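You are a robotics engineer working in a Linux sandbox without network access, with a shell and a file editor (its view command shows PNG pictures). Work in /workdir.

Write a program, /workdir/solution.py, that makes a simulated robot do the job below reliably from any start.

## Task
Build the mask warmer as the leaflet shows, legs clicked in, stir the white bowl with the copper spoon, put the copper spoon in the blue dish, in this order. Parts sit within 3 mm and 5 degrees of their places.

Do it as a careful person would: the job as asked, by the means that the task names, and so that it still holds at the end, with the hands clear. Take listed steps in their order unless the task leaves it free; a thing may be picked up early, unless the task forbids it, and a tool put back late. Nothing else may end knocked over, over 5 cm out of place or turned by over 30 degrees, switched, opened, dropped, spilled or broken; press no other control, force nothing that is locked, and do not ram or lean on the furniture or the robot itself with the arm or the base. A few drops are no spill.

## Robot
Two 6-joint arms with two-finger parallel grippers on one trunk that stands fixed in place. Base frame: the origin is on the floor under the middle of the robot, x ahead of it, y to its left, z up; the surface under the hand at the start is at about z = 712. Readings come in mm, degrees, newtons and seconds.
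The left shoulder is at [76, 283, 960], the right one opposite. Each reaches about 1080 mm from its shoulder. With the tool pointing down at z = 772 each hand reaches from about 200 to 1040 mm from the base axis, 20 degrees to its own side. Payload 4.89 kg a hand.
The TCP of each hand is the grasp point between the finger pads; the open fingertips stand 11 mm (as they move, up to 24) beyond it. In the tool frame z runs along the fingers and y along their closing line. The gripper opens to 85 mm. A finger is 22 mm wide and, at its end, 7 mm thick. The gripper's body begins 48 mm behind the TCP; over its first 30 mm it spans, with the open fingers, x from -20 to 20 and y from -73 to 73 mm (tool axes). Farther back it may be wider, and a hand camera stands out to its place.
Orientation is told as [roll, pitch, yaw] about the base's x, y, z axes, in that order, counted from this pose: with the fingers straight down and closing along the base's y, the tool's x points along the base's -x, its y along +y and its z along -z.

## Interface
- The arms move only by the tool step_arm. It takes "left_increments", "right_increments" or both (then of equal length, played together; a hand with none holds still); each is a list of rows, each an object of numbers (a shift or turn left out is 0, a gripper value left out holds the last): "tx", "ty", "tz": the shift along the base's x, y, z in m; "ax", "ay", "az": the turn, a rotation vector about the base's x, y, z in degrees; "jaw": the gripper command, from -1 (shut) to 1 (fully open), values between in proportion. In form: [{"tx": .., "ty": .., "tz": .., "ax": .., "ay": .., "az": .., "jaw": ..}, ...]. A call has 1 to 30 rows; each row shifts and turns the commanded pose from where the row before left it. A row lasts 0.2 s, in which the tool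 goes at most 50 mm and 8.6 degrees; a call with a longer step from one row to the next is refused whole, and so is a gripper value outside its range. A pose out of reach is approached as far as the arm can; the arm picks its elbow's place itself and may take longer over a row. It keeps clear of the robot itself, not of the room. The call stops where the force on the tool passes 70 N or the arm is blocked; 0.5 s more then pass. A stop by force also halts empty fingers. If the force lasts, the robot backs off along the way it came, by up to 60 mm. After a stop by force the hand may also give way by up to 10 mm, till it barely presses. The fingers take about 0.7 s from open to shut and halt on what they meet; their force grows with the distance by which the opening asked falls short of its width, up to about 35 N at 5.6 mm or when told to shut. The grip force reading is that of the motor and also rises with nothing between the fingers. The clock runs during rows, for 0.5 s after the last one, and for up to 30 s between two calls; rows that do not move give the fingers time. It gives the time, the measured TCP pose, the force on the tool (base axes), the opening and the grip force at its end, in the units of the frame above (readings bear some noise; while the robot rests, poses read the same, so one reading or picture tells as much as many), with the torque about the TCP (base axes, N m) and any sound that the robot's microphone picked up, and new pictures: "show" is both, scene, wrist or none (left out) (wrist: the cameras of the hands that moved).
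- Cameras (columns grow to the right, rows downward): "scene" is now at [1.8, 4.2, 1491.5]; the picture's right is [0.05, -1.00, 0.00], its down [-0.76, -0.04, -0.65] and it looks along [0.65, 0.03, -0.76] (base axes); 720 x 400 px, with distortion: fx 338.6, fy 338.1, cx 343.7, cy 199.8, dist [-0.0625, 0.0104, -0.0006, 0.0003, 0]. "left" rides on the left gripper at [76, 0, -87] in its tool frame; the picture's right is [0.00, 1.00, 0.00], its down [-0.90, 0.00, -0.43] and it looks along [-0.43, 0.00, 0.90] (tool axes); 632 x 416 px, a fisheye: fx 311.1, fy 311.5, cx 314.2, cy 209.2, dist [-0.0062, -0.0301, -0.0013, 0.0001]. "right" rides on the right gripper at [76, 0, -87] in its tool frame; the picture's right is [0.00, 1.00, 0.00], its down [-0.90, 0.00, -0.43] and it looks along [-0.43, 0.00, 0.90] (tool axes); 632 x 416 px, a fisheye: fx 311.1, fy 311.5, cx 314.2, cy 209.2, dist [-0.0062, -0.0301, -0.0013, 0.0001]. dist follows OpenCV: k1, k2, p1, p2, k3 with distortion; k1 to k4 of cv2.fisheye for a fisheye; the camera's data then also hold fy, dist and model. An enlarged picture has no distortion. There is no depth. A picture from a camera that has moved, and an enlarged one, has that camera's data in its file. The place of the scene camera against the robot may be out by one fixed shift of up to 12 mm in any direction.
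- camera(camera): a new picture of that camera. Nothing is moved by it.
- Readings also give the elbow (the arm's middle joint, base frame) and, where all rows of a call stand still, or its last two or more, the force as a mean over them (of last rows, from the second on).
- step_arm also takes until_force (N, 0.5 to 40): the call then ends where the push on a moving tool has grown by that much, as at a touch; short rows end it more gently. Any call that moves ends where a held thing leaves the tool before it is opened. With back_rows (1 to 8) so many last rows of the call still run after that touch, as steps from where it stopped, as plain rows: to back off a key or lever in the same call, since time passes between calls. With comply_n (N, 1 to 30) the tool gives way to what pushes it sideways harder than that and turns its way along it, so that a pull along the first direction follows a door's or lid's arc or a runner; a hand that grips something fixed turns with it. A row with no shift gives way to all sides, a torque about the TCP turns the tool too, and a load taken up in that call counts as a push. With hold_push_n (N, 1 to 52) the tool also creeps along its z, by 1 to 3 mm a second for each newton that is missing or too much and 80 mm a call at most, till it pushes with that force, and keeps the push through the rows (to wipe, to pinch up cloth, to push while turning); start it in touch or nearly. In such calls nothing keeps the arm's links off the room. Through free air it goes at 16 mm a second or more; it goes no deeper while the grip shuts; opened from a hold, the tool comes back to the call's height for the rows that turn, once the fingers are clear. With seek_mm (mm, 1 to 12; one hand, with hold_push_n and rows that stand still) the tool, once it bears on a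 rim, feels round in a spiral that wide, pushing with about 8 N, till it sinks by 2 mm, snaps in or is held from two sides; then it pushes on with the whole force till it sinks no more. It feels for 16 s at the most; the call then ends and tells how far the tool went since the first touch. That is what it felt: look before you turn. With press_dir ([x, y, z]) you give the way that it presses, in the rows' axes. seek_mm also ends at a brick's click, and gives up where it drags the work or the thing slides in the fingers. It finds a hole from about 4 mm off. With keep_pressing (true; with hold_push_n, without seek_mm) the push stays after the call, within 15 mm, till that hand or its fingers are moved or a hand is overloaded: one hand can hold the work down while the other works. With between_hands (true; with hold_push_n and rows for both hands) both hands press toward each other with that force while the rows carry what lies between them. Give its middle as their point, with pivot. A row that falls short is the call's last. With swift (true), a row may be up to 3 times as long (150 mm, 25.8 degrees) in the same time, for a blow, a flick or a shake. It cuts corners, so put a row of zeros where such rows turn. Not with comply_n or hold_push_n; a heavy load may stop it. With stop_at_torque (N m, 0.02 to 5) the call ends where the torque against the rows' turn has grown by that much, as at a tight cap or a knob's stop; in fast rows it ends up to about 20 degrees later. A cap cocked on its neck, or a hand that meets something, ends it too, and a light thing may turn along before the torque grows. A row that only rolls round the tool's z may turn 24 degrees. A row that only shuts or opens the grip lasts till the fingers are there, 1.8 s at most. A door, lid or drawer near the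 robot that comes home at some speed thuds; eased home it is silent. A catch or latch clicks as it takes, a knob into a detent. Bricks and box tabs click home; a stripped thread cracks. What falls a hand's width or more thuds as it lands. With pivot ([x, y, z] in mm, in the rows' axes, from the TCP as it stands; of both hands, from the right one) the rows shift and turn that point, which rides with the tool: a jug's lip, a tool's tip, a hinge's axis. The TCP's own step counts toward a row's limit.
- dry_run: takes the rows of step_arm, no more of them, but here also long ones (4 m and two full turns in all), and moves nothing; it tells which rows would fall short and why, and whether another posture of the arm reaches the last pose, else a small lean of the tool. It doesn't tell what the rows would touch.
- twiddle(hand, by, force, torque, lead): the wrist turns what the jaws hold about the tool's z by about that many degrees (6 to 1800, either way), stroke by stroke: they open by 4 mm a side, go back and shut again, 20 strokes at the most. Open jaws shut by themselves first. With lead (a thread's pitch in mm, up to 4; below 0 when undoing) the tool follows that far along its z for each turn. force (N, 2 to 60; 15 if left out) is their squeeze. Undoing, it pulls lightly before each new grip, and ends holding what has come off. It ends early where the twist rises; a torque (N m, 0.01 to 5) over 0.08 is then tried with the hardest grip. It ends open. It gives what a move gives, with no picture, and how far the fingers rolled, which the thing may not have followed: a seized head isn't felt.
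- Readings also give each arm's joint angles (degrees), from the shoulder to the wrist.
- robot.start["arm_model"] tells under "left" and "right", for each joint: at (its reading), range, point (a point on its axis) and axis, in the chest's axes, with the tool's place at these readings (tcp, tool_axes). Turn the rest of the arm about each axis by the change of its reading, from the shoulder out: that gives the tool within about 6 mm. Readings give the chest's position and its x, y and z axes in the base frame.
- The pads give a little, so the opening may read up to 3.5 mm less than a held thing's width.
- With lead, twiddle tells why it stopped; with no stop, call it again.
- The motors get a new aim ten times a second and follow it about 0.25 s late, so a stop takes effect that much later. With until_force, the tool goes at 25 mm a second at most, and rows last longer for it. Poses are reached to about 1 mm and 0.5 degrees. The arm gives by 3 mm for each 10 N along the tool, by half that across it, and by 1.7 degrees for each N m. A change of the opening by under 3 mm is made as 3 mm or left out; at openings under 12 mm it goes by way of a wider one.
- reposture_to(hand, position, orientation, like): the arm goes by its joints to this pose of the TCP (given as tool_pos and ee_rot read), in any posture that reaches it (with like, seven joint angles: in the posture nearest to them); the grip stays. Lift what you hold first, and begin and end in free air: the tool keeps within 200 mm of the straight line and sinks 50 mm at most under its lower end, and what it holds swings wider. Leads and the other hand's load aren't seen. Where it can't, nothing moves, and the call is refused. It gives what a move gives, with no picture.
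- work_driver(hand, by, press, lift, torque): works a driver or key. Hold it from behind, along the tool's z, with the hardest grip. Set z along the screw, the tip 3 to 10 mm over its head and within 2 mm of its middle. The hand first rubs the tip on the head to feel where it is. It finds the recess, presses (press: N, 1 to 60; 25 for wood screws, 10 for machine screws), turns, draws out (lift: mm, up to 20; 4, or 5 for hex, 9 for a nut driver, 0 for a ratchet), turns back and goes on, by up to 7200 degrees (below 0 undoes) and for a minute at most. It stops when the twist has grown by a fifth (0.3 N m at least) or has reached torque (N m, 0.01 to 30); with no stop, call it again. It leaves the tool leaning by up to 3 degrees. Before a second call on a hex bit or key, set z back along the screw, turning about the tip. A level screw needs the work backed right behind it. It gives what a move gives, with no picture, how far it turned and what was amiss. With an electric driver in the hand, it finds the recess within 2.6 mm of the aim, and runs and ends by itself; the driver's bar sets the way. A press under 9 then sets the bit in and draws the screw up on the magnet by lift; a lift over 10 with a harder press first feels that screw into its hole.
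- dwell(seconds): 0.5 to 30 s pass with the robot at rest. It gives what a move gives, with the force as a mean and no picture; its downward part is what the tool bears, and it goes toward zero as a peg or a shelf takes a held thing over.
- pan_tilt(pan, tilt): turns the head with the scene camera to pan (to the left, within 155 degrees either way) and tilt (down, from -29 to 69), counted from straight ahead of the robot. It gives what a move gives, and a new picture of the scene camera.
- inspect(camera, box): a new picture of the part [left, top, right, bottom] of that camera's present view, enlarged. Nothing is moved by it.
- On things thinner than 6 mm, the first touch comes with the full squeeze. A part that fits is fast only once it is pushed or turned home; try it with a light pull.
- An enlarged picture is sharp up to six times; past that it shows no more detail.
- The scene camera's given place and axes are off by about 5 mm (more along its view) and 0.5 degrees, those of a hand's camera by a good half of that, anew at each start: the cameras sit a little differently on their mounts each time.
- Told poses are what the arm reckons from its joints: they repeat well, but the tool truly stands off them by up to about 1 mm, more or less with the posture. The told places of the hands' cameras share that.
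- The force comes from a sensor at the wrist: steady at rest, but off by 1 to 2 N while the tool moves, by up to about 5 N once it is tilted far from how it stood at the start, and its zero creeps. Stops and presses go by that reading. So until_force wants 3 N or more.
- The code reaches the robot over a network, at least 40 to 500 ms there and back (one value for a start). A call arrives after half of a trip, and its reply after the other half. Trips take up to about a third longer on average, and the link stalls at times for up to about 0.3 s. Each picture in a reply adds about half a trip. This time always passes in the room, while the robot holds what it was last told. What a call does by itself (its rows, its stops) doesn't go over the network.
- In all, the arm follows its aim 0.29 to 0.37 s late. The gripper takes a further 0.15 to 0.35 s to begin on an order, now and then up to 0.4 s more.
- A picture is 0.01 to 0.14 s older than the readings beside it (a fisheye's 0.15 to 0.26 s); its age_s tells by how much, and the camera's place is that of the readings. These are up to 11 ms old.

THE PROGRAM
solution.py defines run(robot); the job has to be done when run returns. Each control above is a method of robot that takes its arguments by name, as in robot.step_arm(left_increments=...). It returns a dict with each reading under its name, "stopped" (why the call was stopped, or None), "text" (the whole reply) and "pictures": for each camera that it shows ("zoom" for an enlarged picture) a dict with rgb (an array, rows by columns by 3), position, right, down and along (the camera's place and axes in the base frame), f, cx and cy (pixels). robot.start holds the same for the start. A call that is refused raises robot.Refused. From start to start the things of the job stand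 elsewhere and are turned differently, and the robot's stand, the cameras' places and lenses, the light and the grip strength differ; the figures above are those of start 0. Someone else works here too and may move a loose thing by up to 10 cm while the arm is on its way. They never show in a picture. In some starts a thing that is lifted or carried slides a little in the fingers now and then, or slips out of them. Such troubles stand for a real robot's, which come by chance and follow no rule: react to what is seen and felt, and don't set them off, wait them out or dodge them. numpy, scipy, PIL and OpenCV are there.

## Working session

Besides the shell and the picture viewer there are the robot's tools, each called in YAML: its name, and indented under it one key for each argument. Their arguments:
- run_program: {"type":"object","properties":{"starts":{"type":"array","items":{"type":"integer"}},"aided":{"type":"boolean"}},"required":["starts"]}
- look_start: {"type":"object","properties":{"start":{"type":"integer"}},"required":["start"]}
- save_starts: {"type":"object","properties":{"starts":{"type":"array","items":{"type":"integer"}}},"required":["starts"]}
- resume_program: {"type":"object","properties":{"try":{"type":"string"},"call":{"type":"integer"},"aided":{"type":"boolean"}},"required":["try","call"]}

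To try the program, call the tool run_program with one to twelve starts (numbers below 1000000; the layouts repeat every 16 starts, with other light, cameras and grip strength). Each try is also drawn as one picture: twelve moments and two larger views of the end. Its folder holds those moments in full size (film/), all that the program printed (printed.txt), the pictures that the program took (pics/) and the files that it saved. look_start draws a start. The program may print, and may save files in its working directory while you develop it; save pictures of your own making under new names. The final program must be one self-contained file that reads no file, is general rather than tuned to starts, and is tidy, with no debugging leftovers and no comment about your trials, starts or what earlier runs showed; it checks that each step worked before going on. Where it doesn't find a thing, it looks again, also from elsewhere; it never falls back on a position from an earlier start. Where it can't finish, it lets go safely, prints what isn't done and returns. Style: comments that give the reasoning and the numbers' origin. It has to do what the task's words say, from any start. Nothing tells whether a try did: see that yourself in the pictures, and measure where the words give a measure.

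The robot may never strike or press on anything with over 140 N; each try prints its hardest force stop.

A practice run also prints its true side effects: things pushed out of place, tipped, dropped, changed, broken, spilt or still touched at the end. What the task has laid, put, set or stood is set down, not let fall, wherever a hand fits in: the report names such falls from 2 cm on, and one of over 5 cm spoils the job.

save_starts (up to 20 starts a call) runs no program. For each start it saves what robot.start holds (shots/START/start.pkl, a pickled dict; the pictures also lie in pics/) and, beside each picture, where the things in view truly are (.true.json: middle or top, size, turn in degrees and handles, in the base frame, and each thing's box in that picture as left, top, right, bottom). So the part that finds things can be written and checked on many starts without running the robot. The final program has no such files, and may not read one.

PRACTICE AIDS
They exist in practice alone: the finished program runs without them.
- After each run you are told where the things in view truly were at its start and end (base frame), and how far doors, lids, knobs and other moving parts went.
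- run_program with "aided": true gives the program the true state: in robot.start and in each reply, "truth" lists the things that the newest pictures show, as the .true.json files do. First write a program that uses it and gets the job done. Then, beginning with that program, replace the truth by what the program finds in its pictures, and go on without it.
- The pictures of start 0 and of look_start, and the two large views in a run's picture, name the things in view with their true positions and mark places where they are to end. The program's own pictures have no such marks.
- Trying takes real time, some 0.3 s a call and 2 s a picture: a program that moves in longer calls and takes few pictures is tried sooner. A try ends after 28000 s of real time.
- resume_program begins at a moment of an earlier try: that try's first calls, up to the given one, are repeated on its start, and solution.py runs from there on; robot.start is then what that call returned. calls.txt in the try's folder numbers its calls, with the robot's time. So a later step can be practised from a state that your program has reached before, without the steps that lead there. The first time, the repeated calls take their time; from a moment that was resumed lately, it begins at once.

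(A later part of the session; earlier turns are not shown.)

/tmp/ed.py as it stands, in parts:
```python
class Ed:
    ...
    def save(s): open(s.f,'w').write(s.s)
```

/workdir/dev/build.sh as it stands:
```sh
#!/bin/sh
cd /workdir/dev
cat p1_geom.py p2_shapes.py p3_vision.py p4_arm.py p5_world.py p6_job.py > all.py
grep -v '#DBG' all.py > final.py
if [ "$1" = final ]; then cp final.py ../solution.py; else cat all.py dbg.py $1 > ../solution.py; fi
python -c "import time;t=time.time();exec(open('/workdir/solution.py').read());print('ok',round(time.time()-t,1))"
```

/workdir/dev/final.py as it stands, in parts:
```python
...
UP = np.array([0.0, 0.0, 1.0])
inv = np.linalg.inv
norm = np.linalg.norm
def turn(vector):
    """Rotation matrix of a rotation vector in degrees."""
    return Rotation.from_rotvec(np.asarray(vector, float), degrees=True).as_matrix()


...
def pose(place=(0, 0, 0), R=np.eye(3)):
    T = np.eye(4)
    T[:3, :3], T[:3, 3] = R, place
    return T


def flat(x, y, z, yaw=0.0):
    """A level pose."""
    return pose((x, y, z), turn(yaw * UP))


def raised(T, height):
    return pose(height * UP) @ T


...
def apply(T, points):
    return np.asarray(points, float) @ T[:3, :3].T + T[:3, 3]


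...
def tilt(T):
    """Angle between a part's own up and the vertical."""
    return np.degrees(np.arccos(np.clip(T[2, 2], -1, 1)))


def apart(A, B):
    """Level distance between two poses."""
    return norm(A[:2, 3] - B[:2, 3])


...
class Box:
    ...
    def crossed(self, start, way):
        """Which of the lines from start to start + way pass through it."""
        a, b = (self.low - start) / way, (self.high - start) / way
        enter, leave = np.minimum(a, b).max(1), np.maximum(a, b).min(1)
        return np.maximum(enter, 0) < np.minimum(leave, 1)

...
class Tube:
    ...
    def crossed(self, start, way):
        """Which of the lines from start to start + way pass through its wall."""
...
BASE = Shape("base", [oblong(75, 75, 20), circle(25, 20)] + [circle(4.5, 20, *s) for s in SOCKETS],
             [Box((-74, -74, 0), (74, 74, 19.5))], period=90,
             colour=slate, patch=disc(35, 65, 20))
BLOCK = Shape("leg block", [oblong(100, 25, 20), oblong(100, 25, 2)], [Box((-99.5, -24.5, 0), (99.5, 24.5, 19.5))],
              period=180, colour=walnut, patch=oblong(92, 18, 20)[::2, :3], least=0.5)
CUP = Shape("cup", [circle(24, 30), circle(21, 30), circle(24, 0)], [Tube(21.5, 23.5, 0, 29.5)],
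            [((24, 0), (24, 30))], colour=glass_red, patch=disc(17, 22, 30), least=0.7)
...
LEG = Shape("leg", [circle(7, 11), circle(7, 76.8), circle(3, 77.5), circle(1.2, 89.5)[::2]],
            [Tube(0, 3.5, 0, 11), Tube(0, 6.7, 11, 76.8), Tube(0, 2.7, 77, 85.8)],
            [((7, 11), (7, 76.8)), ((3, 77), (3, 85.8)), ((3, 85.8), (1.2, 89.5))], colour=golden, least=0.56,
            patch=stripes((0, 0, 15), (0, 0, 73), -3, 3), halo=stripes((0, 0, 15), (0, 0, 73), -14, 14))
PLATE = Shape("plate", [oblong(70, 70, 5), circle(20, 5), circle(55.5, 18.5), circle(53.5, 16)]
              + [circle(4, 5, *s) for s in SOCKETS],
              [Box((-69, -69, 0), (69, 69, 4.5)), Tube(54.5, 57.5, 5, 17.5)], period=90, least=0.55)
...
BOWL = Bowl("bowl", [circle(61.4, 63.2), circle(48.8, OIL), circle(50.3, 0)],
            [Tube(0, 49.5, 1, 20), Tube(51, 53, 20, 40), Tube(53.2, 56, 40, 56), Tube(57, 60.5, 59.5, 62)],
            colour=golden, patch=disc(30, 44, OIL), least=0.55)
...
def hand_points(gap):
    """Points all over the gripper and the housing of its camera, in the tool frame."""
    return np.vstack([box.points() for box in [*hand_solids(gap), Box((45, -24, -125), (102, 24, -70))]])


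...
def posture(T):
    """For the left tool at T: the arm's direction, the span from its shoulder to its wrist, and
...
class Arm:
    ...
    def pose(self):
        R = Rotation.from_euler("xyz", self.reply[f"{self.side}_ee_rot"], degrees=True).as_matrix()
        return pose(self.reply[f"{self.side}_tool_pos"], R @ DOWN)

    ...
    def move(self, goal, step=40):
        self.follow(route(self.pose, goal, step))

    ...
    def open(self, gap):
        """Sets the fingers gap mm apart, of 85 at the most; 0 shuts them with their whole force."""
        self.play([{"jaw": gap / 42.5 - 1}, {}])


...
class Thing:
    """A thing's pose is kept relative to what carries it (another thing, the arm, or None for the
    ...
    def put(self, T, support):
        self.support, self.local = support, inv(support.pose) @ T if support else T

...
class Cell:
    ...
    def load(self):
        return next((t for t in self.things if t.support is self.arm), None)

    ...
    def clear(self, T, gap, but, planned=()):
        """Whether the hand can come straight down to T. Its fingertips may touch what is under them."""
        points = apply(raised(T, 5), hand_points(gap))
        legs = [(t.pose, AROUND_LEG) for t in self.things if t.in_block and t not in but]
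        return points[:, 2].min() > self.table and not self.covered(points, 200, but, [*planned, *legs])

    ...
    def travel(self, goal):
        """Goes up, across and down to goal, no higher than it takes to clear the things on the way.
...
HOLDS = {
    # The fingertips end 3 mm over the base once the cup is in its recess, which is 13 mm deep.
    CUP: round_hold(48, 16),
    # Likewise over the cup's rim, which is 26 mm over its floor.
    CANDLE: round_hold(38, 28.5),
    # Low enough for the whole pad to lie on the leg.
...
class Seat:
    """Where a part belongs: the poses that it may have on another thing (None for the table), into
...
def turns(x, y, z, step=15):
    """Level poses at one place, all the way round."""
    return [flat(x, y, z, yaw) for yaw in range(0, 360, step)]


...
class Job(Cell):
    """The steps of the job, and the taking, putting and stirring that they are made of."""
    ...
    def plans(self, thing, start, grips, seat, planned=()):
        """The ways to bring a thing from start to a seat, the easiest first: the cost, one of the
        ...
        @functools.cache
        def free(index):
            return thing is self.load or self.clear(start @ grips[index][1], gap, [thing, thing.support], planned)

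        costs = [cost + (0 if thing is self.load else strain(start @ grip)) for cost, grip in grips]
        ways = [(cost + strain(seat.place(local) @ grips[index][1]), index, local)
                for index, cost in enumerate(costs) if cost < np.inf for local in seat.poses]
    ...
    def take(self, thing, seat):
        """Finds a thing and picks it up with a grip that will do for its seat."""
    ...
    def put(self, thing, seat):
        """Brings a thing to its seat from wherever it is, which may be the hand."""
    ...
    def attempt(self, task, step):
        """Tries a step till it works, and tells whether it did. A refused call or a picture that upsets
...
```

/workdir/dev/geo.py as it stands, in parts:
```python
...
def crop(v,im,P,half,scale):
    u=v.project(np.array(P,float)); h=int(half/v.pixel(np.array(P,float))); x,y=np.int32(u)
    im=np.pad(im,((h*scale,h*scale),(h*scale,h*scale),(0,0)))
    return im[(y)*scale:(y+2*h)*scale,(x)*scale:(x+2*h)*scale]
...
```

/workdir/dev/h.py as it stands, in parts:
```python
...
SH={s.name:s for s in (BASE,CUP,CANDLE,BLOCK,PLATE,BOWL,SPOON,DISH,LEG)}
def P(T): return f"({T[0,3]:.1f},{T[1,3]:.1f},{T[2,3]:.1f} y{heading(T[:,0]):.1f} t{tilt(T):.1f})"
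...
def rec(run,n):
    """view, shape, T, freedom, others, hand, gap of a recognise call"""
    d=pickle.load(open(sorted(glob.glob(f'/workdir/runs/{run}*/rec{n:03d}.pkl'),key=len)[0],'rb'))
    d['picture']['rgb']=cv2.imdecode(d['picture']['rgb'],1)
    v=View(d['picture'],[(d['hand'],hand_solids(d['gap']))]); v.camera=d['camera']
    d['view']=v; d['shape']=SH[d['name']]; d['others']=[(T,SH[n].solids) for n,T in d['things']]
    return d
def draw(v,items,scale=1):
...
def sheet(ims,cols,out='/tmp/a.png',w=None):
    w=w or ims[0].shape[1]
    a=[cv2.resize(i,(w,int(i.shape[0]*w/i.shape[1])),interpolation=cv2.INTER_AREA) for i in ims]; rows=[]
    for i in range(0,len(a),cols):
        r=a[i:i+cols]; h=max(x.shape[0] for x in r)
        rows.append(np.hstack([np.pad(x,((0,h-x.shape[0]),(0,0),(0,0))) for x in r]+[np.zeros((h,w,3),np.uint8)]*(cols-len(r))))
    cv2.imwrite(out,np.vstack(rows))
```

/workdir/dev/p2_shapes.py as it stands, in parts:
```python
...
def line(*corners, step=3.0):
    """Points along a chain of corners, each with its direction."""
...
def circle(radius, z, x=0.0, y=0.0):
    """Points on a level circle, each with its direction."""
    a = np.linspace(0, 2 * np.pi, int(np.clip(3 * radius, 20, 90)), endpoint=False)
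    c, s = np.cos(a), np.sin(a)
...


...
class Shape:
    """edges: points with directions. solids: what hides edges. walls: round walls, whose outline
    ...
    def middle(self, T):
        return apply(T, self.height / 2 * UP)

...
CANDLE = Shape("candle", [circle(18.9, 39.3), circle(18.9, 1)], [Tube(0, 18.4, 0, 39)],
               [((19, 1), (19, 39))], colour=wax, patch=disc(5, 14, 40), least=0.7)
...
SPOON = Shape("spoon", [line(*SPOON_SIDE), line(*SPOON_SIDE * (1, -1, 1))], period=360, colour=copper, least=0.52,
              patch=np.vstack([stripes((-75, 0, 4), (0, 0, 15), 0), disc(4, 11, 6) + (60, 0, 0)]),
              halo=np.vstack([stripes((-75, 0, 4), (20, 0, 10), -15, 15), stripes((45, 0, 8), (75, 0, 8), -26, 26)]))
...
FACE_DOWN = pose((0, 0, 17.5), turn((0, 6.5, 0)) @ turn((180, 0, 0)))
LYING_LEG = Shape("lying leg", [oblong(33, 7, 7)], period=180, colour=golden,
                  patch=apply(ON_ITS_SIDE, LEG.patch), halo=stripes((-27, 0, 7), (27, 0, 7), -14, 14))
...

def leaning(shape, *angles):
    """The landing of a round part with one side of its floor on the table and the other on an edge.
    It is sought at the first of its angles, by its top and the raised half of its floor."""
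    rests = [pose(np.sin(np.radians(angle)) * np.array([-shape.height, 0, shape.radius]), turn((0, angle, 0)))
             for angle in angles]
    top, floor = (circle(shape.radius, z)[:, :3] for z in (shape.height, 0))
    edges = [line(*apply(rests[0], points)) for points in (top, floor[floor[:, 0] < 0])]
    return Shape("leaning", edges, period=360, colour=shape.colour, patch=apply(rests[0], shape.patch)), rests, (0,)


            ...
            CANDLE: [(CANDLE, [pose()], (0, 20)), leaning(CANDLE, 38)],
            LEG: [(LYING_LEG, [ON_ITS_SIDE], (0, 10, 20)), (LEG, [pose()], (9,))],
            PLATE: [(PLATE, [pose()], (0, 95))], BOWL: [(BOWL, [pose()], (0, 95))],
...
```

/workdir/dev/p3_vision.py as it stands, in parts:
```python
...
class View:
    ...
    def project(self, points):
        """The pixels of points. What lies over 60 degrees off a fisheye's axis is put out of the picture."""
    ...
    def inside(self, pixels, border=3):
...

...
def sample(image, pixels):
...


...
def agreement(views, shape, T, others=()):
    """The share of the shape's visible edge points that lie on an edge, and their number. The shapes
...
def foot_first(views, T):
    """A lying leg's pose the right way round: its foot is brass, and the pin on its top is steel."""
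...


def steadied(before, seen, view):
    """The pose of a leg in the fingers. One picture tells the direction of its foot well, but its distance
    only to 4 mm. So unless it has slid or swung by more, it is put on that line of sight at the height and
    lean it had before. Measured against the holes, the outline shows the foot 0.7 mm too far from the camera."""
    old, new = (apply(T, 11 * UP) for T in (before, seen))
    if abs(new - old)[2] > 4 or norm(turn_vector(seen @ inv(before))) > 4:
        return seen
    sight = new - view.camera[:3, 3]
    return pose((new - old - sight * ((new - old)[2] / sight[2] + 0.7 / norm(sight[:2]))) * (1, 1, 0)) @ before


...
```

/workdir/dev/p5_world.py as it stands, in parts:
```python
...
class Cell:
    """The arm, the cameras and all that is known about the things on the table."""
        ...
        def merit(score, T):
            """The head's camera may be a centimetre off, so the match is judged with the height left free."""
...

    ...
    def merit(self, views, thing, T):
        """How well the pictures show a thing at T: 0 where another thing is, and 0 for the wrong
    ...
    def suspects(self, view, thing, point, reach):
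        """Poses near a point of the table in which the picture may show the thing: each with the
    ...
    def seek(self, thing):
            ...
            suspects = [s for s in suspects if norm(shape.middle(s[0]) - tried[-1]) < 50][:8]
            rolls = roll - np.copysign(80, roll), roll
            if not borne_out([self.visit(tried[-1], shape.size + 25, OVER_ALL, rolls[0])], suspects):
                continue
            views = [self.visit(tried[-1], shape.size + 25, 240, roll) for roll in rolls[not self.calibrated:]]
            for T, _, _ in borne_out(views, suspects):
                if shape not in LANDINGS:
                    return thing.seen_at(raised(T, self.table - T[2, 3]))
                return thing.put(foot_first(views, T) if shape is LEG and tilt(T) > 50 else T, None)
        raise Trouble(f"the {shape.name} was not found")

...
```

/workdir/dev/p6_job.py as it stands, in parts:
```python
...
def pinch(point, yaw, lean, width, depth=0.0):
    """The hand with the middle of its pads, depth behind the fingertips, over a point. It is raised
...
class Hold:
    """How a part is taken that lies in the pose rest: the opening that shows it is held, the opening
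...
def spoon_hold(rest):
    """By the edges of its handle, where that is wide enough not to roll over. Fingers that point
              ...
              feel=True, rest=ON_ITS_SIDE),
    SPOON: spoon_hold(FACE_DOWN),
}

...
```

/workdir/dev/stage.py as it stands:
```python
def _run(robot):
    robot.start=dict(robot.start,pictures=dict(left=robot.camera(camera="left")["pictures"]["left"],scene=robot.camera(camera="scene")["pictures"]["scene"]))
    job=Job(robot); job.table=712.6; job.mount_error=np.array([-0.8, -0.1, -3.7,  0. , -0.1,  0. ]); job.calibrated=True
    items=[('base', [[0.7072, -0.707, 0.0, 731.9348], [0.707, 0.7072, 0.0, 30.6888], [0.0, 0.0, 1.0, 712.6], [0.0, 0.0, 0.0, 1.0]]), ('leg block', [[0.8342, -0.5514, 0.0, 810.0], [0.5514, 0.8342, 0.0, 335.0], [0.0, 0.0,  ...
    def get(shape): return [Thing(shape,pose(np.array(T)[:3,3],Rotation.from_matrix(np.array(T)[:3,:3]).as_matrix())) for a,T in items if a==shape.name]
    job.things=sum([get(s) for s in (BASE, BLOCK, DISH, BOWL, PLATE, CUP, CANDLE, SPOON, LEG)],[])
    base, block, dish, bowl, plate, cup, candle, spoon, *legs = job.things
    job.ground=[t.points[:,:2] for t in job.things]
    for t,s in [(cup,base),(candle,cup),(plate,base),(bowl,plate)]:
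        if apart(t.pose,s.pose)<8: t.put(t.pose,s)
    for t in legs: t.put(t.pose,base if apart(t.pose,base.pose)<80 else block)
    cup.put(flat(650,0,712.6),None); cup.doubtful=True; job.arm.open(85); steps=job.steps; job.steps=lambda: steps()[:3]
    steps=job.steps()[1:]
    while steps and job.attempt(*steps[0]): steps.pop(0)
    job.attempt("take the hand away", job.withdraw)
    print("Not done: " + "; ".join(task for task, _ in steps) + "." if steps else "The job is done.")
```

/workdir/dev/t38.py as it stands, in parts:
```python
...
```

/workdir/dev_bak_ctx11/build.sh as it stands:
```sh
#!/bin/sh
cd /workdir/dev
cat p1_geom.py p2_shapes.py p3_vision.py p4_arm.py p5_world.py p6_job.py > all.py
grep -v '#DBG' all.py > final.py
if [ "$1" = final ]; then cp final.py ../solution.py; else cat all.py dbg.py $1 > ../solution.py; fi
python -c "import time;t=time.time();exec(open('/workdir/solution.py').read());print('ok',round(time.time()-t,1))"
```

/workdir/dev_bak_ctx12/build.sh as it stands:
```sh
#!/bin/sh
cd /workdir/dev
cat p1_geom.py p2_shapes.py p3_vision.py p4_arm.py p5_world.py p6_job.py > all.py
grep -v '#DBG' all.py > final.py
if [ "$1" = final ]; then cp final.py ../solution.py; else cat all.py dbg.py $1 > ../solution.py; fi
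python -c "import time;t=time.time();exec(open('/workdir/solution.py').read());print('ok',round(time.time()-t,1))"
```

View /workdir/runs/071_start212/film.png

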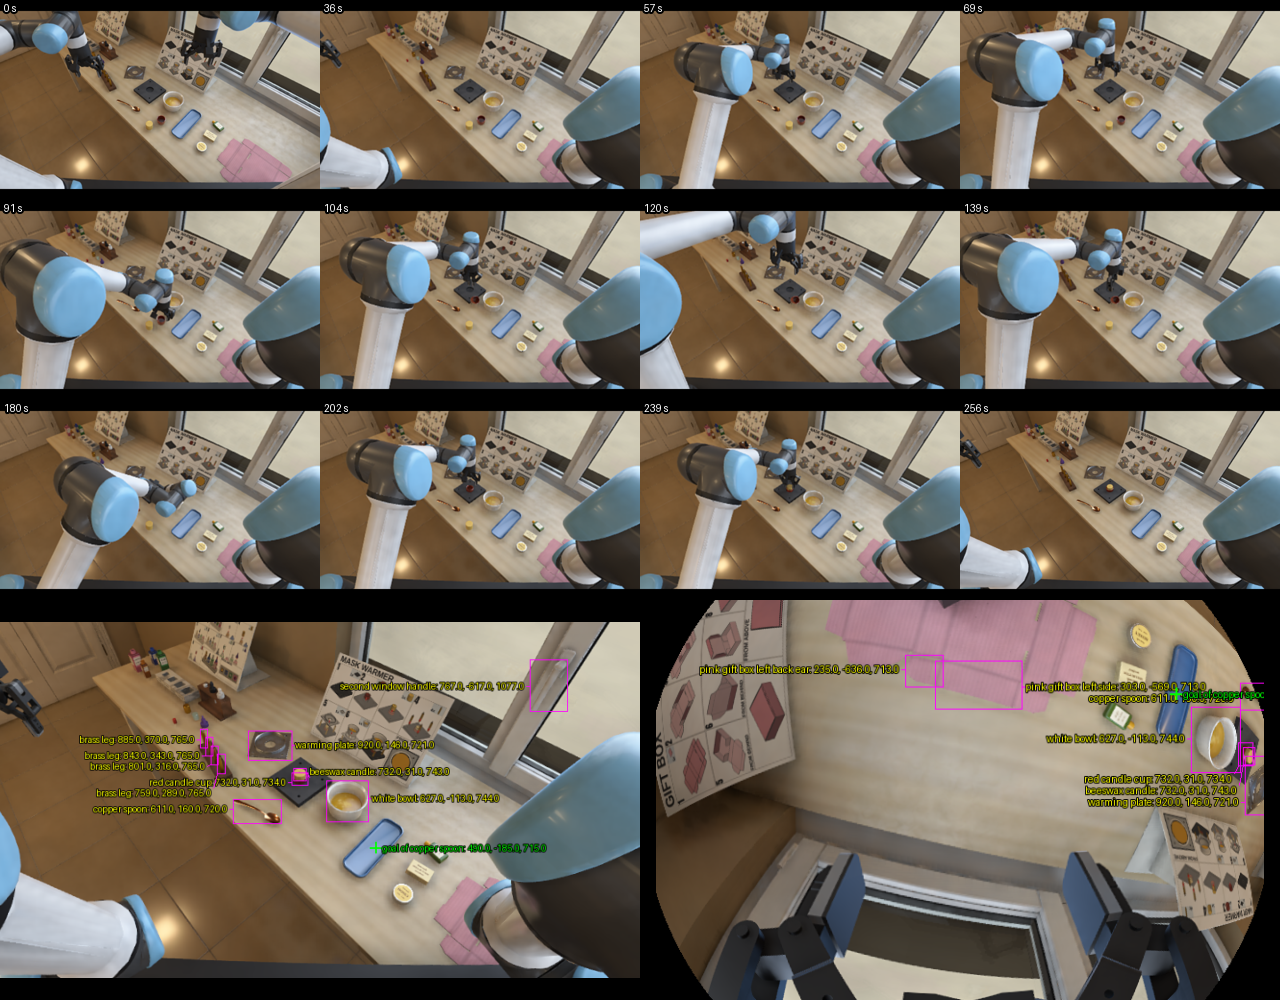

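```bash
cd /workdir/dev; cat > t40.py <<'E'
exec(open('h.py').read())
d=rec('071_start212',19); hand=d['hand']
j=Job.__new__(Job); j.table=712.6; j.arm=None
base=Thing(BASE,flat(732.6,31,712.6,45)); cup=Thing(CUP,d['F']); cup.doubtful=True
for xy in ((610,-104),(621,-111)):
    bowl=Thing(BOWL,flat(*xy,712.6)); j.things=[base,bowl,cup]
    for gap in (72,48):
        pts=apply(hand,hand_points(gap)); r=norm(pts[:,:2]-xy,axis=1); near=r<63
        i=np.argmin(np.where(near,pts[:,2],1e9))
        print(xy,gap,'clear',j.clear(hand,gap,[cup]),'lowest over bowl',round(pts[i,2]-712.6-63.2,1),hand_points(gap)[i].round(), 'r',r[i].round())
    j.hold=HOLDS[CUP]
    for c,g,l in itertools.islice(j.plans(cup,cup.pose,j.hold.grips,Seat(base,turns(0,0,7),13)),0,200,40):
        H=cup.pose@g; print('   ',round(c,1),'hand z',H[:3,2].round(2),'x',H[:3,0].round(2),'roll',posture(H)[2].round())
print('hand',hand[:3,3],hand[:3,0],hand[:3,2])
E
python t40.py; cd /workdir; python3 - <<'E'
from PIL import Image
import glob
fs=[f'runs/071_start212/ov{n:03d}.jpg' for n in (18,19,20)]
im=Image.new('RGB',(1260,420))
for i,f in enumerate(fs): im.paste(Image.open(f).resize((420,420)),(i*420,0))
f=Image.open('runs/071_start212/film/08_180s.png').convert('RGB'); w,h=f.size
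out=Image.new('RGB',(1260,420+500)); out.paste(im,(0,0)); out.paste(f.crop((int(w*.38),int(h*.33),int(w*.66),int(h*.66))).resize((760,500),Image.LANCZOS),(0,420)); out.save('/tmp/a.png')
E
```

```text
(610, -104) 72 clear True lowest over bowl -8.1 [-21.  35. -23.] r 53.0
(610, -104) 48 clear False lowest over bowl -14.8 [-21.  23. -17.] r 58.0
    1.4 hand z [ 0.47  0.47 -0.74] x [0.32 0.69 0.65] roll -82.0
    4.2 hand z [ 0.45  0.33 -0.83] x [0.18 0.88 0.44] roll -73.0
    5.0 hand z [ 0.45  0.33 -0.83] x [0.18 0.88 0.44] roll -73.0
    6.0 hand z [ 0.33  0.21 -0.92] x [-0.47 -0.81 -0.35] roll 90.0
    7.2 hand z [ 0.33  0.21 -0.92] x [0.47 0.81 0.35] roll -90.0
(621, -111) 72 clear True lowest over bowl -8.1 [-21.  35. -23.] r 54.0
(621, -111) 48 clear False lowest over bowl -14.8 [-21.  23. -17.] r 61.0
    1.4 hand z [ 0.47  0.47 -0.74] x [0.32 0.69 0.65] roll -82.0
    3.6 hand z [ 0.41  0.35 -0.84] x [0.4  0.76 0.51] roll -86.0
    4.7 hand z [ 0.47  0.47 -0.74] x [0.1  0.81 0.58] roll -67.0
    5.7 hand z [ 0.45  0.33 -0.83] x [0.18 0.88 0.44] roll -73.0
    6.9 hand z [ 0.45  0.33 -0.83] x [0.18 0.88 0.44] roll -73.0
hand [628.6 -15.8 758. ] [0.32 0.69 0.64] [ 0.47  0.47 -0.74]
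```

View /tmp/a.png

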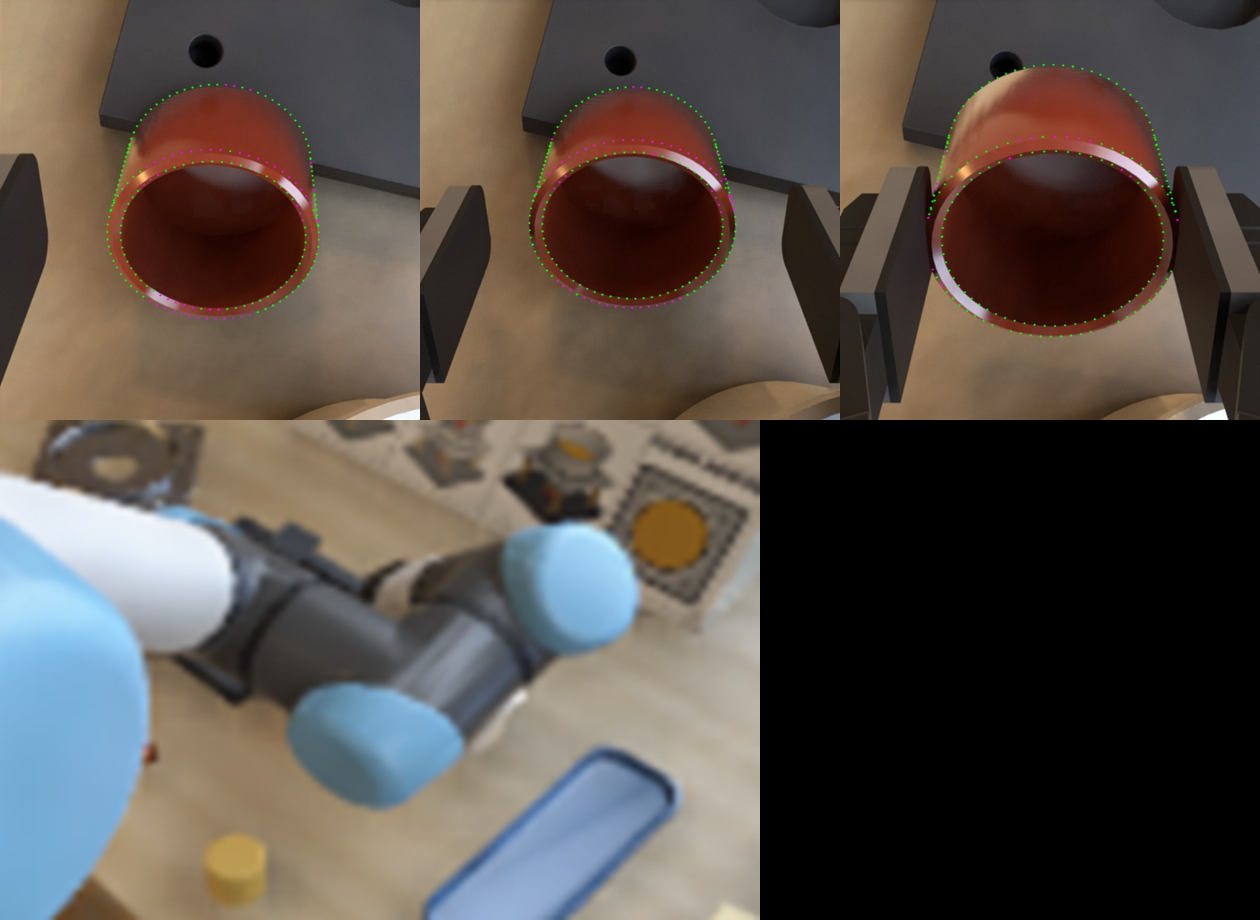

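```bash
cd /workdir/dev; cat > t41.py <<'E'
exec(open('h.py').read())
import re,os,collections
cnt=collections.Counter()
for f in sorted(glob.glob('/workdir/runs/05[5-9]*/log.txt')+glob.glob('/workdir/runs/06*/log.txt')):
    run=os.path.basename(os.path.dirname(f))
    for n in re.findall(r'#(\d+) pick \w+ ok',open(f).read()):
        p=f'/workdir/runs/{run}/rec{int(n):03d}.pkl'
        if not os.path.exists(p): continue
        d=pickle.load(open(p,'rb')); sh=SH[d['name']]; hand=d['hand']
        j=Job.__new__(Job); j.table=700; j.arm=None
        j.things=[Thing(SH[a],T) for a,T in d['things']]
        sup=[t for t in j.things if (t.shape is BLOCK and sh is LEG and tilt(d['F'])<20) or (apart(t.pose,d['F'])<10 and t.pose[2,3]<d['F'][2,3])]
        o,c=j.clear(hand,round(d['gap']),sup),j.clear(hand,HOLDS[sh].width,sup)
        cnt[(sh.name,bool(o),bool(c))]+=1
        if o and not c: print(run,n,sh.name,P(d['F']))
print(cnt)
E
python t41.py
python3 - <<'E'
s=open('p6_job.py').read()
old='''        def free(index):
            return thing is self.load or self.clear(start @ grips[index][1], gap, [thing, thing.support], planned)
'''
new='''        def free(index):
            """The fingers reach farther as they shut, so there has to be room for them both ways."""
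            return thing is self.load or all(self.clear(start @ grips[index][1], size, [thing, thing.support], planned)
                                             for size in (gap, self.hold.width))
'''
assert old in s
open('p6_job.py','w').write(s.replace(old,new))
E
./build.sh stage.py; awk 'length>120' final.py | head
```

```text
061_start142 75 bowl (658.0,-145.0,711.6 y0.6 t0.0)
061_start158 65 bowl (657.0,-145.7,712.1 y-3.0 t0.0)
061_start158 71 bowl (657.0,-145.6,712.1 y-2.6 t0.0)
063_start174 65 bowl (657.8,-145.4,712.2 y-1.8 t0.0)
067_start190 67 bowl (657.8,-146.2,711.9 y-0.1 t0.0)
Counter({('leg', True, True): 208, ('spoon', True, True): 68, ('bowl', True, True): 60, ('plate', True, True): 50, ('cup', True, True): 49, ('candle', True, True): 49, ('bowl', True, False): 5, ('spoon', False, True): 2, ('bowl', False, True): 1})
ok 0.4
```

```bash
cd /workdir/dev; cat > t42.py <<'E'
exec(open('h.py').read())
for run,n in (('067_start190',67),('061_start158',65),('063_start174',65),('061_start142',75)):
    d=pickle.load(open(f'/workdir/runs/{run}/rec{n:03d}.pkl','rb')); hand=d['hand']
    j=Job.__new__(Job); j.table=712; j.arm=None
    j.things=[Thing(SH[a],T) for a,T in d['things']]
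    pts=apply(raised(hand,5),hand_points(7))
    for t in j.things:
        for solid in t.shape.solids:
            m=solid.crossed(apply(inv(t.pose),pts),np.tile(200*t.pose[2,:3]+1e-7,(len(pts),1)))
            if m.any(): print(run,t.shape.name,type(solid).__name__,m.sum(),hand_points(7)[m][:3].round().tolist(),apply(inv(t.pose),pts[m])[:3].round().tolist())
    bowl=Thing(BOWL,d['F']); plate=[t for t in j.things if t.shape is PLATE][0]; j.things.append(bowl); j.hold=HOLDS[BOWL]
    print('  was',hand[:3,3].round(),posture(hand)[2].round())
    seen=set()
    for c,g,l in j.plans(bowl,bowl.pose,j.hold.grips,Seat(plate,turns(0,0,5),14,slack=6)):
        H=bowl.pose@g; k=tuple(H[:3,3].round())
        if k not in seen: seen.add(k); print('  now',round(c,2),H[:3,3].round(),posture(H)[2].round())
        if len(seen)>=3: break
E
python t42.py
```

```text
067_start190 plate Box 1 [[-21.0, 50.0, -41.0]] [[-68.0, 68.0, 2.0]]
  was [672. -90. 766.] 12.0
  now 0.2 [ 618. -186.  766.] -3.0
  now 0.21 [658. -90. 766.] 28.0
  now 0.23 [ 630. -195.  766.] 12.0
061_start158 plate Box 1 [[-21.0, 50.0, -32.0]] [[-68.0, 67.0, 3.0]]
  was [672. -89. 776.] 12.0
  now 0.17 [660. -89. 766.] 24.0
  now 0.21 [ 615. -183.  766.] -6.0
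  now 0.22 [ 626. -193.  766.] 9.0
063_start174 plate Box 1 [[-21.0, 50.0, -32.0]] [[-69.0, 68.0, 4.0]]
  was [673. -88. 778.] 12.0
  now 0.19 [660. -89. 766.] 26.0
  now 0.21 [ 617. -184.  766.] -5.0
  now 0.23 [ 628. -193.  766.] 10.0
061_start142 plate Box 1 [[-21.0, 50.0, -32.0]] [[-67.0, 69.0, 4.0]]
  was [673. -88. 776.] 12.0
  now 0.09 [672. -90. 766.] 12.0
  now 0.2 [ 619. -185.  766.] -3.0
  now 0.22 [657. -89. 766.] 28.0
```

resume_program:
  try: "069_start212"
  call: 38

```text
start 212: the program ran to its end; ended at 254 s after 58 calls; force stops 0; side effects: none; picture: runs/072_start212/film.png
truly, at the start (base frame, mm): red candle cup middle [501.0, -40.0, 727.0], turned -76.0 degrees; beeswax candle middle [463.0, 25.0, 732.0], turned 66.0 degrees; warming plate middle [920.0, 146.0, 721.0], turned -4.0 degrees; white bowl middle [621.0, -111.0, 744.0], turned 25.0 degrees; brass leg middle [885.0, 370.0, 765.0], turned -57.0 degrees; brass leg middle [843.0, 343.0, 765.0], turned -57.0 degrees; brass leg middle [801.0, 316.0, 765.0], turned -57.0 degrees; brass leg middle [759.0, 289.0, 765.0], turned -57.0 degrees; copper spoon middle [611.0, 160.0, 720.0], turned -120.0 degrees; blue dish top [490.0, -185.0, 715.0], turned -42.0 degrees; blue dish middle [490.0, -185.0, 719.0], turned -42.0 degrees; wrapped shea bar middle [411.0, -298.0, 722.0], turned -127.0 degrees; flat oil bottle middle [477.0, -354.0, 721.0], turned -55.0 degrees; honey tin middle [347.0, -241.0, 722.0], turned -135.0 degrees; leg block middle [822.0, 329.0, 722.0], turned -147.0 degrees
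truly, at the end (base frame, mm): red candle cup middle [732.0, 31.0, 734.0], turned 14.0 degrees; beeswax candle middle [733.0, 31.0, 743.0], turned 80.0 degrees; warming plate middle [920.0, 146.0, 721.0], turned -4.0 degrees; white bowl middle [621.0, -111.0, 744.0], turned 25.0 degrees; brass leg middle [885.0, 370.0, 765.0], turned -57.0 degrees; brass leg middle [843.0, 343.0, 765.0], turned -57.0 degrees; brass leg middle [801.0, 316.0, 765.0], turned -57.0 degrees; brass leg middle [759.0, 289.0, 765.0], turned -57.0 degrees; copper spoon middle [611.0, 160.0, 720.0], turned -120.0 degrees; blue dish top [490.0, -185.0, 715.0], turned -42.0 degrees; pink gift box left side middle [303.0, -569.0, 713.0], turned to 0.0 degrees (shut 90.0, open 0.0); second window handle middle [767.0, -617.0, 1077.0], turned to 0.0 degrees (shut 0.0, open 90.0); pink gift box left back ear middle [235.0, -636.0, 713.0], turned to 0.0 degrees (shut 90.0, open 0.0)
truly, parts that move: pink gift box left side turns from 90 (shut) to 0 (open) degrees: 0 at the start, 0 to 0 on the way, 0 at the end; second window handle turns from 0 (shut) to 90 (open) degrees: 0 at the start, 0 to 0 on the way, 0 at the end; pink gift box left back ear turns from 90 (shut) to 0 (open) degrees: 0 at the start, 0 to 0 on the way, 0 at the end; pink gift box inner wall turns from 90 (shut) to 0 (open) degrees: 0 at the start, 0 to 0 on the way, 0 at the end
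cpu 37 [] | The job is done.
```

```bash
cd /workdir/dev; python3 - <<'E'
s=open('stage.py').read()
a=s.index("    steps=job.steps()[1:]")
s=s[:a]+'''    global TRIES
    steps=job.steps()
    job.attempt(*steps[1])
    TRIES=3
    seat=Seat(cup, turns(0, 0, 4), 26)
    for off in (-2,3,8):
        job.take(candle,seat)
        side=min((apply(base.pose,turn(k*90*UP)@(75+off,0,38)) for k in range(4)),key=lambda p:norm(p[:2]-(680,90)))
        goal=job.arm.pose.copy(); goal=pose(side)@pose(R=candle.pose[:3,:3])@inv(candle.local)
        job.travel(goal); job.arm.open(62); candle.put(flat(*side[:2],job.table),None); candle.doubtful=True
        job.arm.move(raised(job.arm.pose,60),10)
        print('DROPPED',off)
        if not job.attempt(*steps[2]): break
    job.attempt("take the hand away", job.withdraw)
    print("end")
'''
open('stage2.py','w').write(s)
E
./build.sh stage2.py
```

```text
ok 0.5
```

resume_program:
  try: "069_start212"
  call: 38

```text
start 212: the program ran to its end; ended at 768 s after 250 calls; force stops 0; side effects: none; picture: runs/073_start212/film.png
truly, at the start (base frame, mm): red candle cup middle [501.0, -40.0, 727.0], turned -76.0 degrees; beeswax candle middle [463.0, 25.0, 732.0], turned 66.0 degrees; warming plate middle [920.0, 146.0, 721.0], turned -4.0 degrees; white bowl middle [621.0, -111.0, 744.0], turned 25.0 degrees; brass leg middle [885.0, 370.0, 765.0], turned -57.0 degrees; brass leg middle [843.0, 343.0, 765.0], turned -57.0 degrees; brass leg middle [801.0, 316.0, 765.0], turned -57.0 degrees; brass leg middle [759.0, 289.0, 765.0], turned -57.0 degrees; copper spoon middle [611.0, 160.0, 720.0], turned -120.0 degrees; blue dish top [490.0, -185.0, 715.0], turned -42.0 degrees; blue dish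 middle [490.0, -185.0, 719.0], turned -42.0 degrees; wrapped shea bar middle [411.0, -298.0, 722.0], turned -127.0 degrees; flat oil bottle middle [477.0, -354.0, 721.0], turned -55.0 degrees; honey tin middle [347.0, -241.0, 722.0], turned -135.0 degrees; leg block middle [822.0, 329.0, 722.0], turned -147.0 degrees
truly, at the end (base frame, mm): red candle cup middle [732.0, 31.0, 734.0], turned 12.0 degrees; beeswax candle middle [652.0, 111.0, 731.0], turned 45.0 degrees; warming plate middle [920.0, 146.0, 721.0], turned -4.0 degrees; white bowl middle [621.0, -111.0, 744.0], turned 25.0 degrees; brass leg middle [885.0, 370.0, 765.0], turned -57.0 degrees; brass leg middle [843.0, 343.0, 765.0], turned -57.0 degrees; brass leg middle [801.0, 316.0, 765.0], turned -57.0 degrees; brass leg middle [759.0, 289.0, 765.0], turned -57.0 degrees; copper spoon middle [611.0, 160.0, 720.0], turned -120.0 degrees; blue dish top [490.0, -185.0, 715.0], turned -42.0 degrees; pink gift box left side middle [303.0, -569.0, 713.0], turned to 0.0 degrees (shut 90.0, open 0.0); second window handle middle [767.0, -617.0, 1077.0], turned to 0.0 degrees (shut 0.0, open 90.0); pink gift box left back ear middle [235.0, -636.0, 713.0], turned to 0.0 degrees (shut 90.0, open 0.0)
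truly, parts that move: pink gift box left side turns from 90 (shut) to 0 (open) degrees: 0 at the start, 0 to 0 on the way, 0 at the end; second window handle turns from 0 (shut) to 90 (open) degrees: 0 at the start, 0 to 0 on the way, 0 at the end; pink gift box left back ear turns from 90 (shut) to 0 (open) degrees: 0 at the start, 0 to 0 on the way, 0 at the end; pink gift box inner wall turns from 90 (shut) to 0 (open) degrees: 0 at the start, 0 to 0 on the way, 0 at the end; pink gift box right front ear turns from 90 (shut) to 0 (open) degrees: -0 at the start, -0 to -0 on the way, -0 at the end; pink gift box wall top turns from 90 (shut) to 0 (open) degrees: -0 at the start, -0 to -0 on the way, -0 at the end
cpu 156 ['[445s c148] the candle was not found', '[596s c196] the candle was not found', '[761s c249] the candle was not found'] | end
```

```bash
cd /workdir; grep -n "DROPPED\| seek \|TROUBLE\|check_seated" runs/073_start212/log.txt | cut -c1-120; python3 - <<'E'
import re
from PIL import Image
L=open('runs/073_start212/log.txt').read().split('DROPPED')[-1]
ns=[]
last=None
for m in re.finditer(r'c(\d+)\] #(\d+) borne_out',L):
    if m.group(1)!=last: ns.append(int(m.group(2))); last=m.group(1)
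print(ns)
im=Image.new('RGB',(1260,420))
for i,n in enumerate(ns[:3]): im.paste(Image.open(f'runs/073_start212/ov{n:03d}.jpg').resize((420,420)),(i*420,0))
im.save('/tmp/a.png')
E
```

```text
21:[141s c15] seek ('cup', '(646.7,3.2,728.7 y-134.8 t42.0)')
36:[192s c35] #24 check_seated cup ok (733.4,30.7,720.6 y-45.1 t0.6) d=[0.6 0.3 1. ] r=[ 0.  -0.6 -0. ] ag=1.00/155 col=
45:DROPPED -2
63:[249s c64] seek ('candle', '(680.2,81.6,732.6 y4.5 t0.0)')
77:[282s c83] #48 check_seated candle ok (732.8,30.6,725.4 y0.0 t0.6) d=[-0.6  0.1  1.8] r=[-0.3 -0.5 -0. ] ag=0.98/88 c
88:DROPPED 3
128:[445s c148] TROUBLE the candle was not found
178:[596s c196] TROUBLE the candle was not found
236:[761s c249] TROUBLE the candle was not found
[57, 60, 62, 63, 65, 73, 75, 81, 83, 85, 86, 89, 97, 105, 113, 115, 119, 120, 121, 129, 137, 138, 146]
```

View /tmp/a.png

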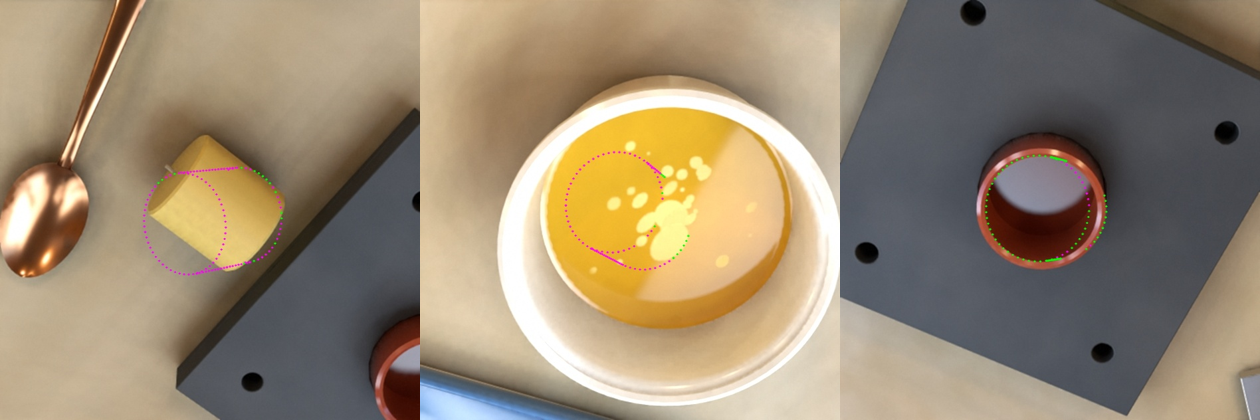

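```bash
cd /workdir/dev; cp -r /workdir/dev /workdir/dev_bak_ctx13; python3 - <<'E'
s=open('p2_shapes.py').read()
a=s.index("\n\ndef leaning("); b=s.index("            LEG: [(LYING_LEG")
new='''

def tipped(shape, angle):
    """The pose of a round part that is tipped about its floor's rim, with its top's middle over the origin."""
    return pose(np.sin(np.radians(angle)) * np.array([-shape.height, 0, shape.radius]), turn((0, angle, 0)))


def tipped_outline(shape, angle):
    """What shows of it from above: its top, its two sides and the raised half of its floor."""
    T, r, h = tipped(shape, angle), shape.radius, shape.height
    top, floor = circle(r, h)[:, :3], circle(r, 0)[:, :3]
    chains = top, floor[floor[:, 0] < 0], [(0, r, 0), (0, r, h)], [(0, -r, 0), (0, -r, h)]
    return Shape(f"tipped {shape.name}", [line(*apply(T, chain)) for chain in chains], period=360,
                 colour=shape.colour, patch=apply(T, shape.patch - h / 2 * UP))


# Where a part may come to rest: the outline to search for, the part's poses in that outline's
# frame, and heights over the table. The base and the block are 20 mm high, their holes end at
# 9 mm, and what lies on the legs is at about 95 mm. Falling on the base's edge, the taller candle
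# topples, and the cup stays leaning: by 25 degrees for its floor to reach up, by 60 before it goes over.
LANDINGS = {CUP: [(CUP, [pose()], (0, 10, 20)),
                  (tipped_outline(CUP, 42), [tipped(CUP, angle) for angle in (30, 42, 54)], (0,))],
            CANDLE: [(CANDLE, [pose()], (0, 20)), (tipped_outline(CANDLE, 90), [tipped(CANDLE, 90)], (0, 20))],
'''
s=s[:a]+new+s[b:]
open('p2_shapes.py','w').write(s)

s=open('p3_vision.py').read()
old="def steadied(before, seen, view):"
new='''def wick_last(views, T):
    """A lying candle's pose the right way round. Its wick is a streak some 1.5 mm wide and 5 mm long,
    so it stands out from what lies to both sides of it; the place beyond its foot is even."""
    def streak(P):
        points = apply(P, [[(0, y, z) for y in np.arange(-4, 4.1, 0.5)] for z in (41, 42, 43)])
        cuts = [sample(view.logs, view.project(points)).mean(0) for view in views]
        return sum(norm(2 * cut[3:-3] - cut[:-6] - cut[6:], axis=1).max() for cut in cuts)

    print('   wick', round(streak(T),2), round(streak(T @ pose(CANDLE.height * UP, turn((0, 180, 0)))),2)) #DBG
    return max(T, T @ pose(CANDLE.height * UP, turn((180, 0, 0))), key=streak)


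def steadied(before, seen, view):'''
s=s.replace(old,new)
open('p3_vision.py','w').write(s)

s=open('p5_world.py').read()
old="                return thing.put(foot_first(views, T) if shape is LEG and tilt(T) > 50 else T, None)\n"
new='''                if shape in (LEG, CANDLE) and tilt(T) > 50:
                    T = (foot_first if shape is LEG else wick_last)(views, T)
                return thing.put(T, None)
'''
assert old in s
open('p5_world.py','w').write(s.replace(old,new))

s=open('p6_job.py').read()
old="    SPOON: spoon_hold(FACE_DOWN),\n"
new='''    # Likewise, and with one corner of the pads, which stays over the cup's rim.
    CANDLE: Hold(38, 62, [(((abs(lean) - 45) / 10) ** 2,
                           tipped(CANDLE, 90) @ pinch((0, 0, 28.5), yaw, (0, lean), 38, 10))
                          for yaw, lean in ((0, -35), (0, -45), (0, -55), (180, 55))],
                 [((lean / 20) ** 2, pinch((-20, 0, 10), yaw, (0, lean), 38, 8))
                  for yaw in (0, 180) for lean in range(-30, 46, 15)], rest=tipped(CANDLE, 90)),
    SPOON: spoon_hold(FACE_DOWN),
'''
assert old in s
open('p6_job.py','w').write(s.replace(old,new))
E
./build.sh stage2.py; python t38.py | cut -c1-200; cat > t43.py <<'E'
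exec(open('h.py').read())
_p=P
import re
L=open('/workdir/runs/073_start212/log.txt').read().split('DROPPED')[-1]
seen=set(); ims=[]
for m in re.finditer(r'c(\d+)\] #(\d+) borne_out',L):
    if m.group(1) in seen: continue
    seen.add(m.group(1)); d=rec('073_start212',int(m.group(2))); v=d['view']
    if not v.inside(v.project(np.array([652,111,731.])),80): continue
    c=Cell.__new__(Cell); c.table=712.6; c.calibrated=True; c.arm=None
    can=Thing(CANDLE,flat(652,111,712)); can.doubtful=True
    c.things=[Thing(SH[a],T) for a,T in d['things']]+[can]; t=time.time()
    S=list(c.suspects(v,can,np.array([660,100.]),60))
    r=sorted([(c.merit([v],can,s[0])-s[2],i) for i,s in enumerate(S)],reverse=True)[:2]
    print(m.group(2),round(time.time()-t,1),[(round(float(a),2),CANDLE.middle(S[i][0]).round(),S[i][0][:3,2].round(2)) for a,i in r])
    T=wick_last([v],S[r[0][1]][0]); print('   ->',T[:3,2].round(2),agreement([v],CANDLE,T)); ims.append(draw(v,[(CANDLE,T)]))
sheet(ims[:3],3,w=420)
E
python t43.py
```

```text
ok 0.4
055_zoom 48 1.1 [(np.float64(0.66), '(645.9,4.6,723.9 y-129.1 t44.0)', array([639.,  -3., 735.])), (np.float64(0.51), '(644.3,5.7,728.1 y-132.8 t42.0)', array([637.,  -2., 739.])), (np.float64(0.4), '
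058_left 48 1.1 [(np.float64(0.44), '(642.5,4.4,728.1 y-130.8 t42.0)', array([636.,  -3., 739.])), (np.float64(0.43), '(645.1,6.9,725.0 y-130.4 t52.0)', array([638.,  -2., 734.])), (np.float64(0.42), 
064_left 48 1.1 [(np.float64(0.45), '(635.8,5.2,724.0 y-77.7 t30.0)', array([637.,  -2., 737.])), (np.float64(0.39), '(638.0,0.3,727.1 y-76.1 t22.0)', array([638.,  -5., 741.])), (np.float64(0.37), '(
070_left 48 1.0 [(np.float64(0.46), '(647.4,10.7,730.8 y-136.0 t50.5)', array([640.,   2., 740.])), (np.float64(0.45), '(649.0,7.1,728.2 y-136.3 t49.8)', array([641.,  -1., 738.])), (np.float64(0.45),
060_zoom 48 1.1 [(np.float64(0.65), '(646.9,4.0,722.2 y-128.9 t44.3)', array([640.,  -3., 733.])), (np.float64(0.62), '(647.5,6.7,728.1 y-133.1 t42.0)', array([641.,  -1., 739.])), (np.float64(0.5), '
57 1.6 [(0.71, array([652., 111., 732.]), array([ 0.71, -0.71,  0.  ])), (0.54, array([652., 112., 734.]), array([ 0.71, -0.71, -0.  ]))]
   wick 0.02 1.11
   -> [-0.71  0.71 -0.  ] (np.float64(0.746031746031746), 126)
63 1.6 [(0.76, array([653., 112., 732.]), array([ 0.71, -0.71,  0.  ])), (0.66, array([652., 112., 734.]), array([-0.71,  0.7 ,  0.02]))]
   wick 0.05 1.09
   -> [-0.71  0.71 -0.  ] (np.float64(0.696), 125)
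81 1.6 [(0.7, array([652., 111., 732.]), array([ 0.71, -0.71,  0.  ])), (0.57, array([652., 112., 734.]), array([ 0.71, -0.71,  0.  ]))]
   wick 0.04 0.8
   -> [-0.71  0.71 -0.  ] (np.float64(0.7380952380952381), 126)
86 1.6 [(0.76, array([652., 112., 732.]), array([ 0.71, -0.71,  0.  ])), (0.67, array([652., 111., 734.]), array([-0.71,  0.7 ,  0.02]))]
   wick 0.05 1.02
   -> [-0.71  0.71 -0.  ] (np.float64(0.6746031746031746), 126)
113 1.6 [(0.72, array([652., 111., 732.]), array([ 0.71, -0.71,  0.  ])), (0.56, array([653., 112., 734.]), array([ 0.71, -0.71, -0.  ]))]
   wick 0.03 0.97
   -> [-0.71  0.71 -0.  ] (np.float64(0.7563025210084033), 119)
120 1.6 [(0.78, array([653., 112., 732.]), array([ 0.71, -0.71,  0.  ])), (0.67, array([652., 111., 733.]), array([-0.71,  0.7 ,  0.02]))]
   wick 0.04 1.11
   -> [-0.71  0.71 -0.  ] (np.float64(0.6746031746031746), 126)
```

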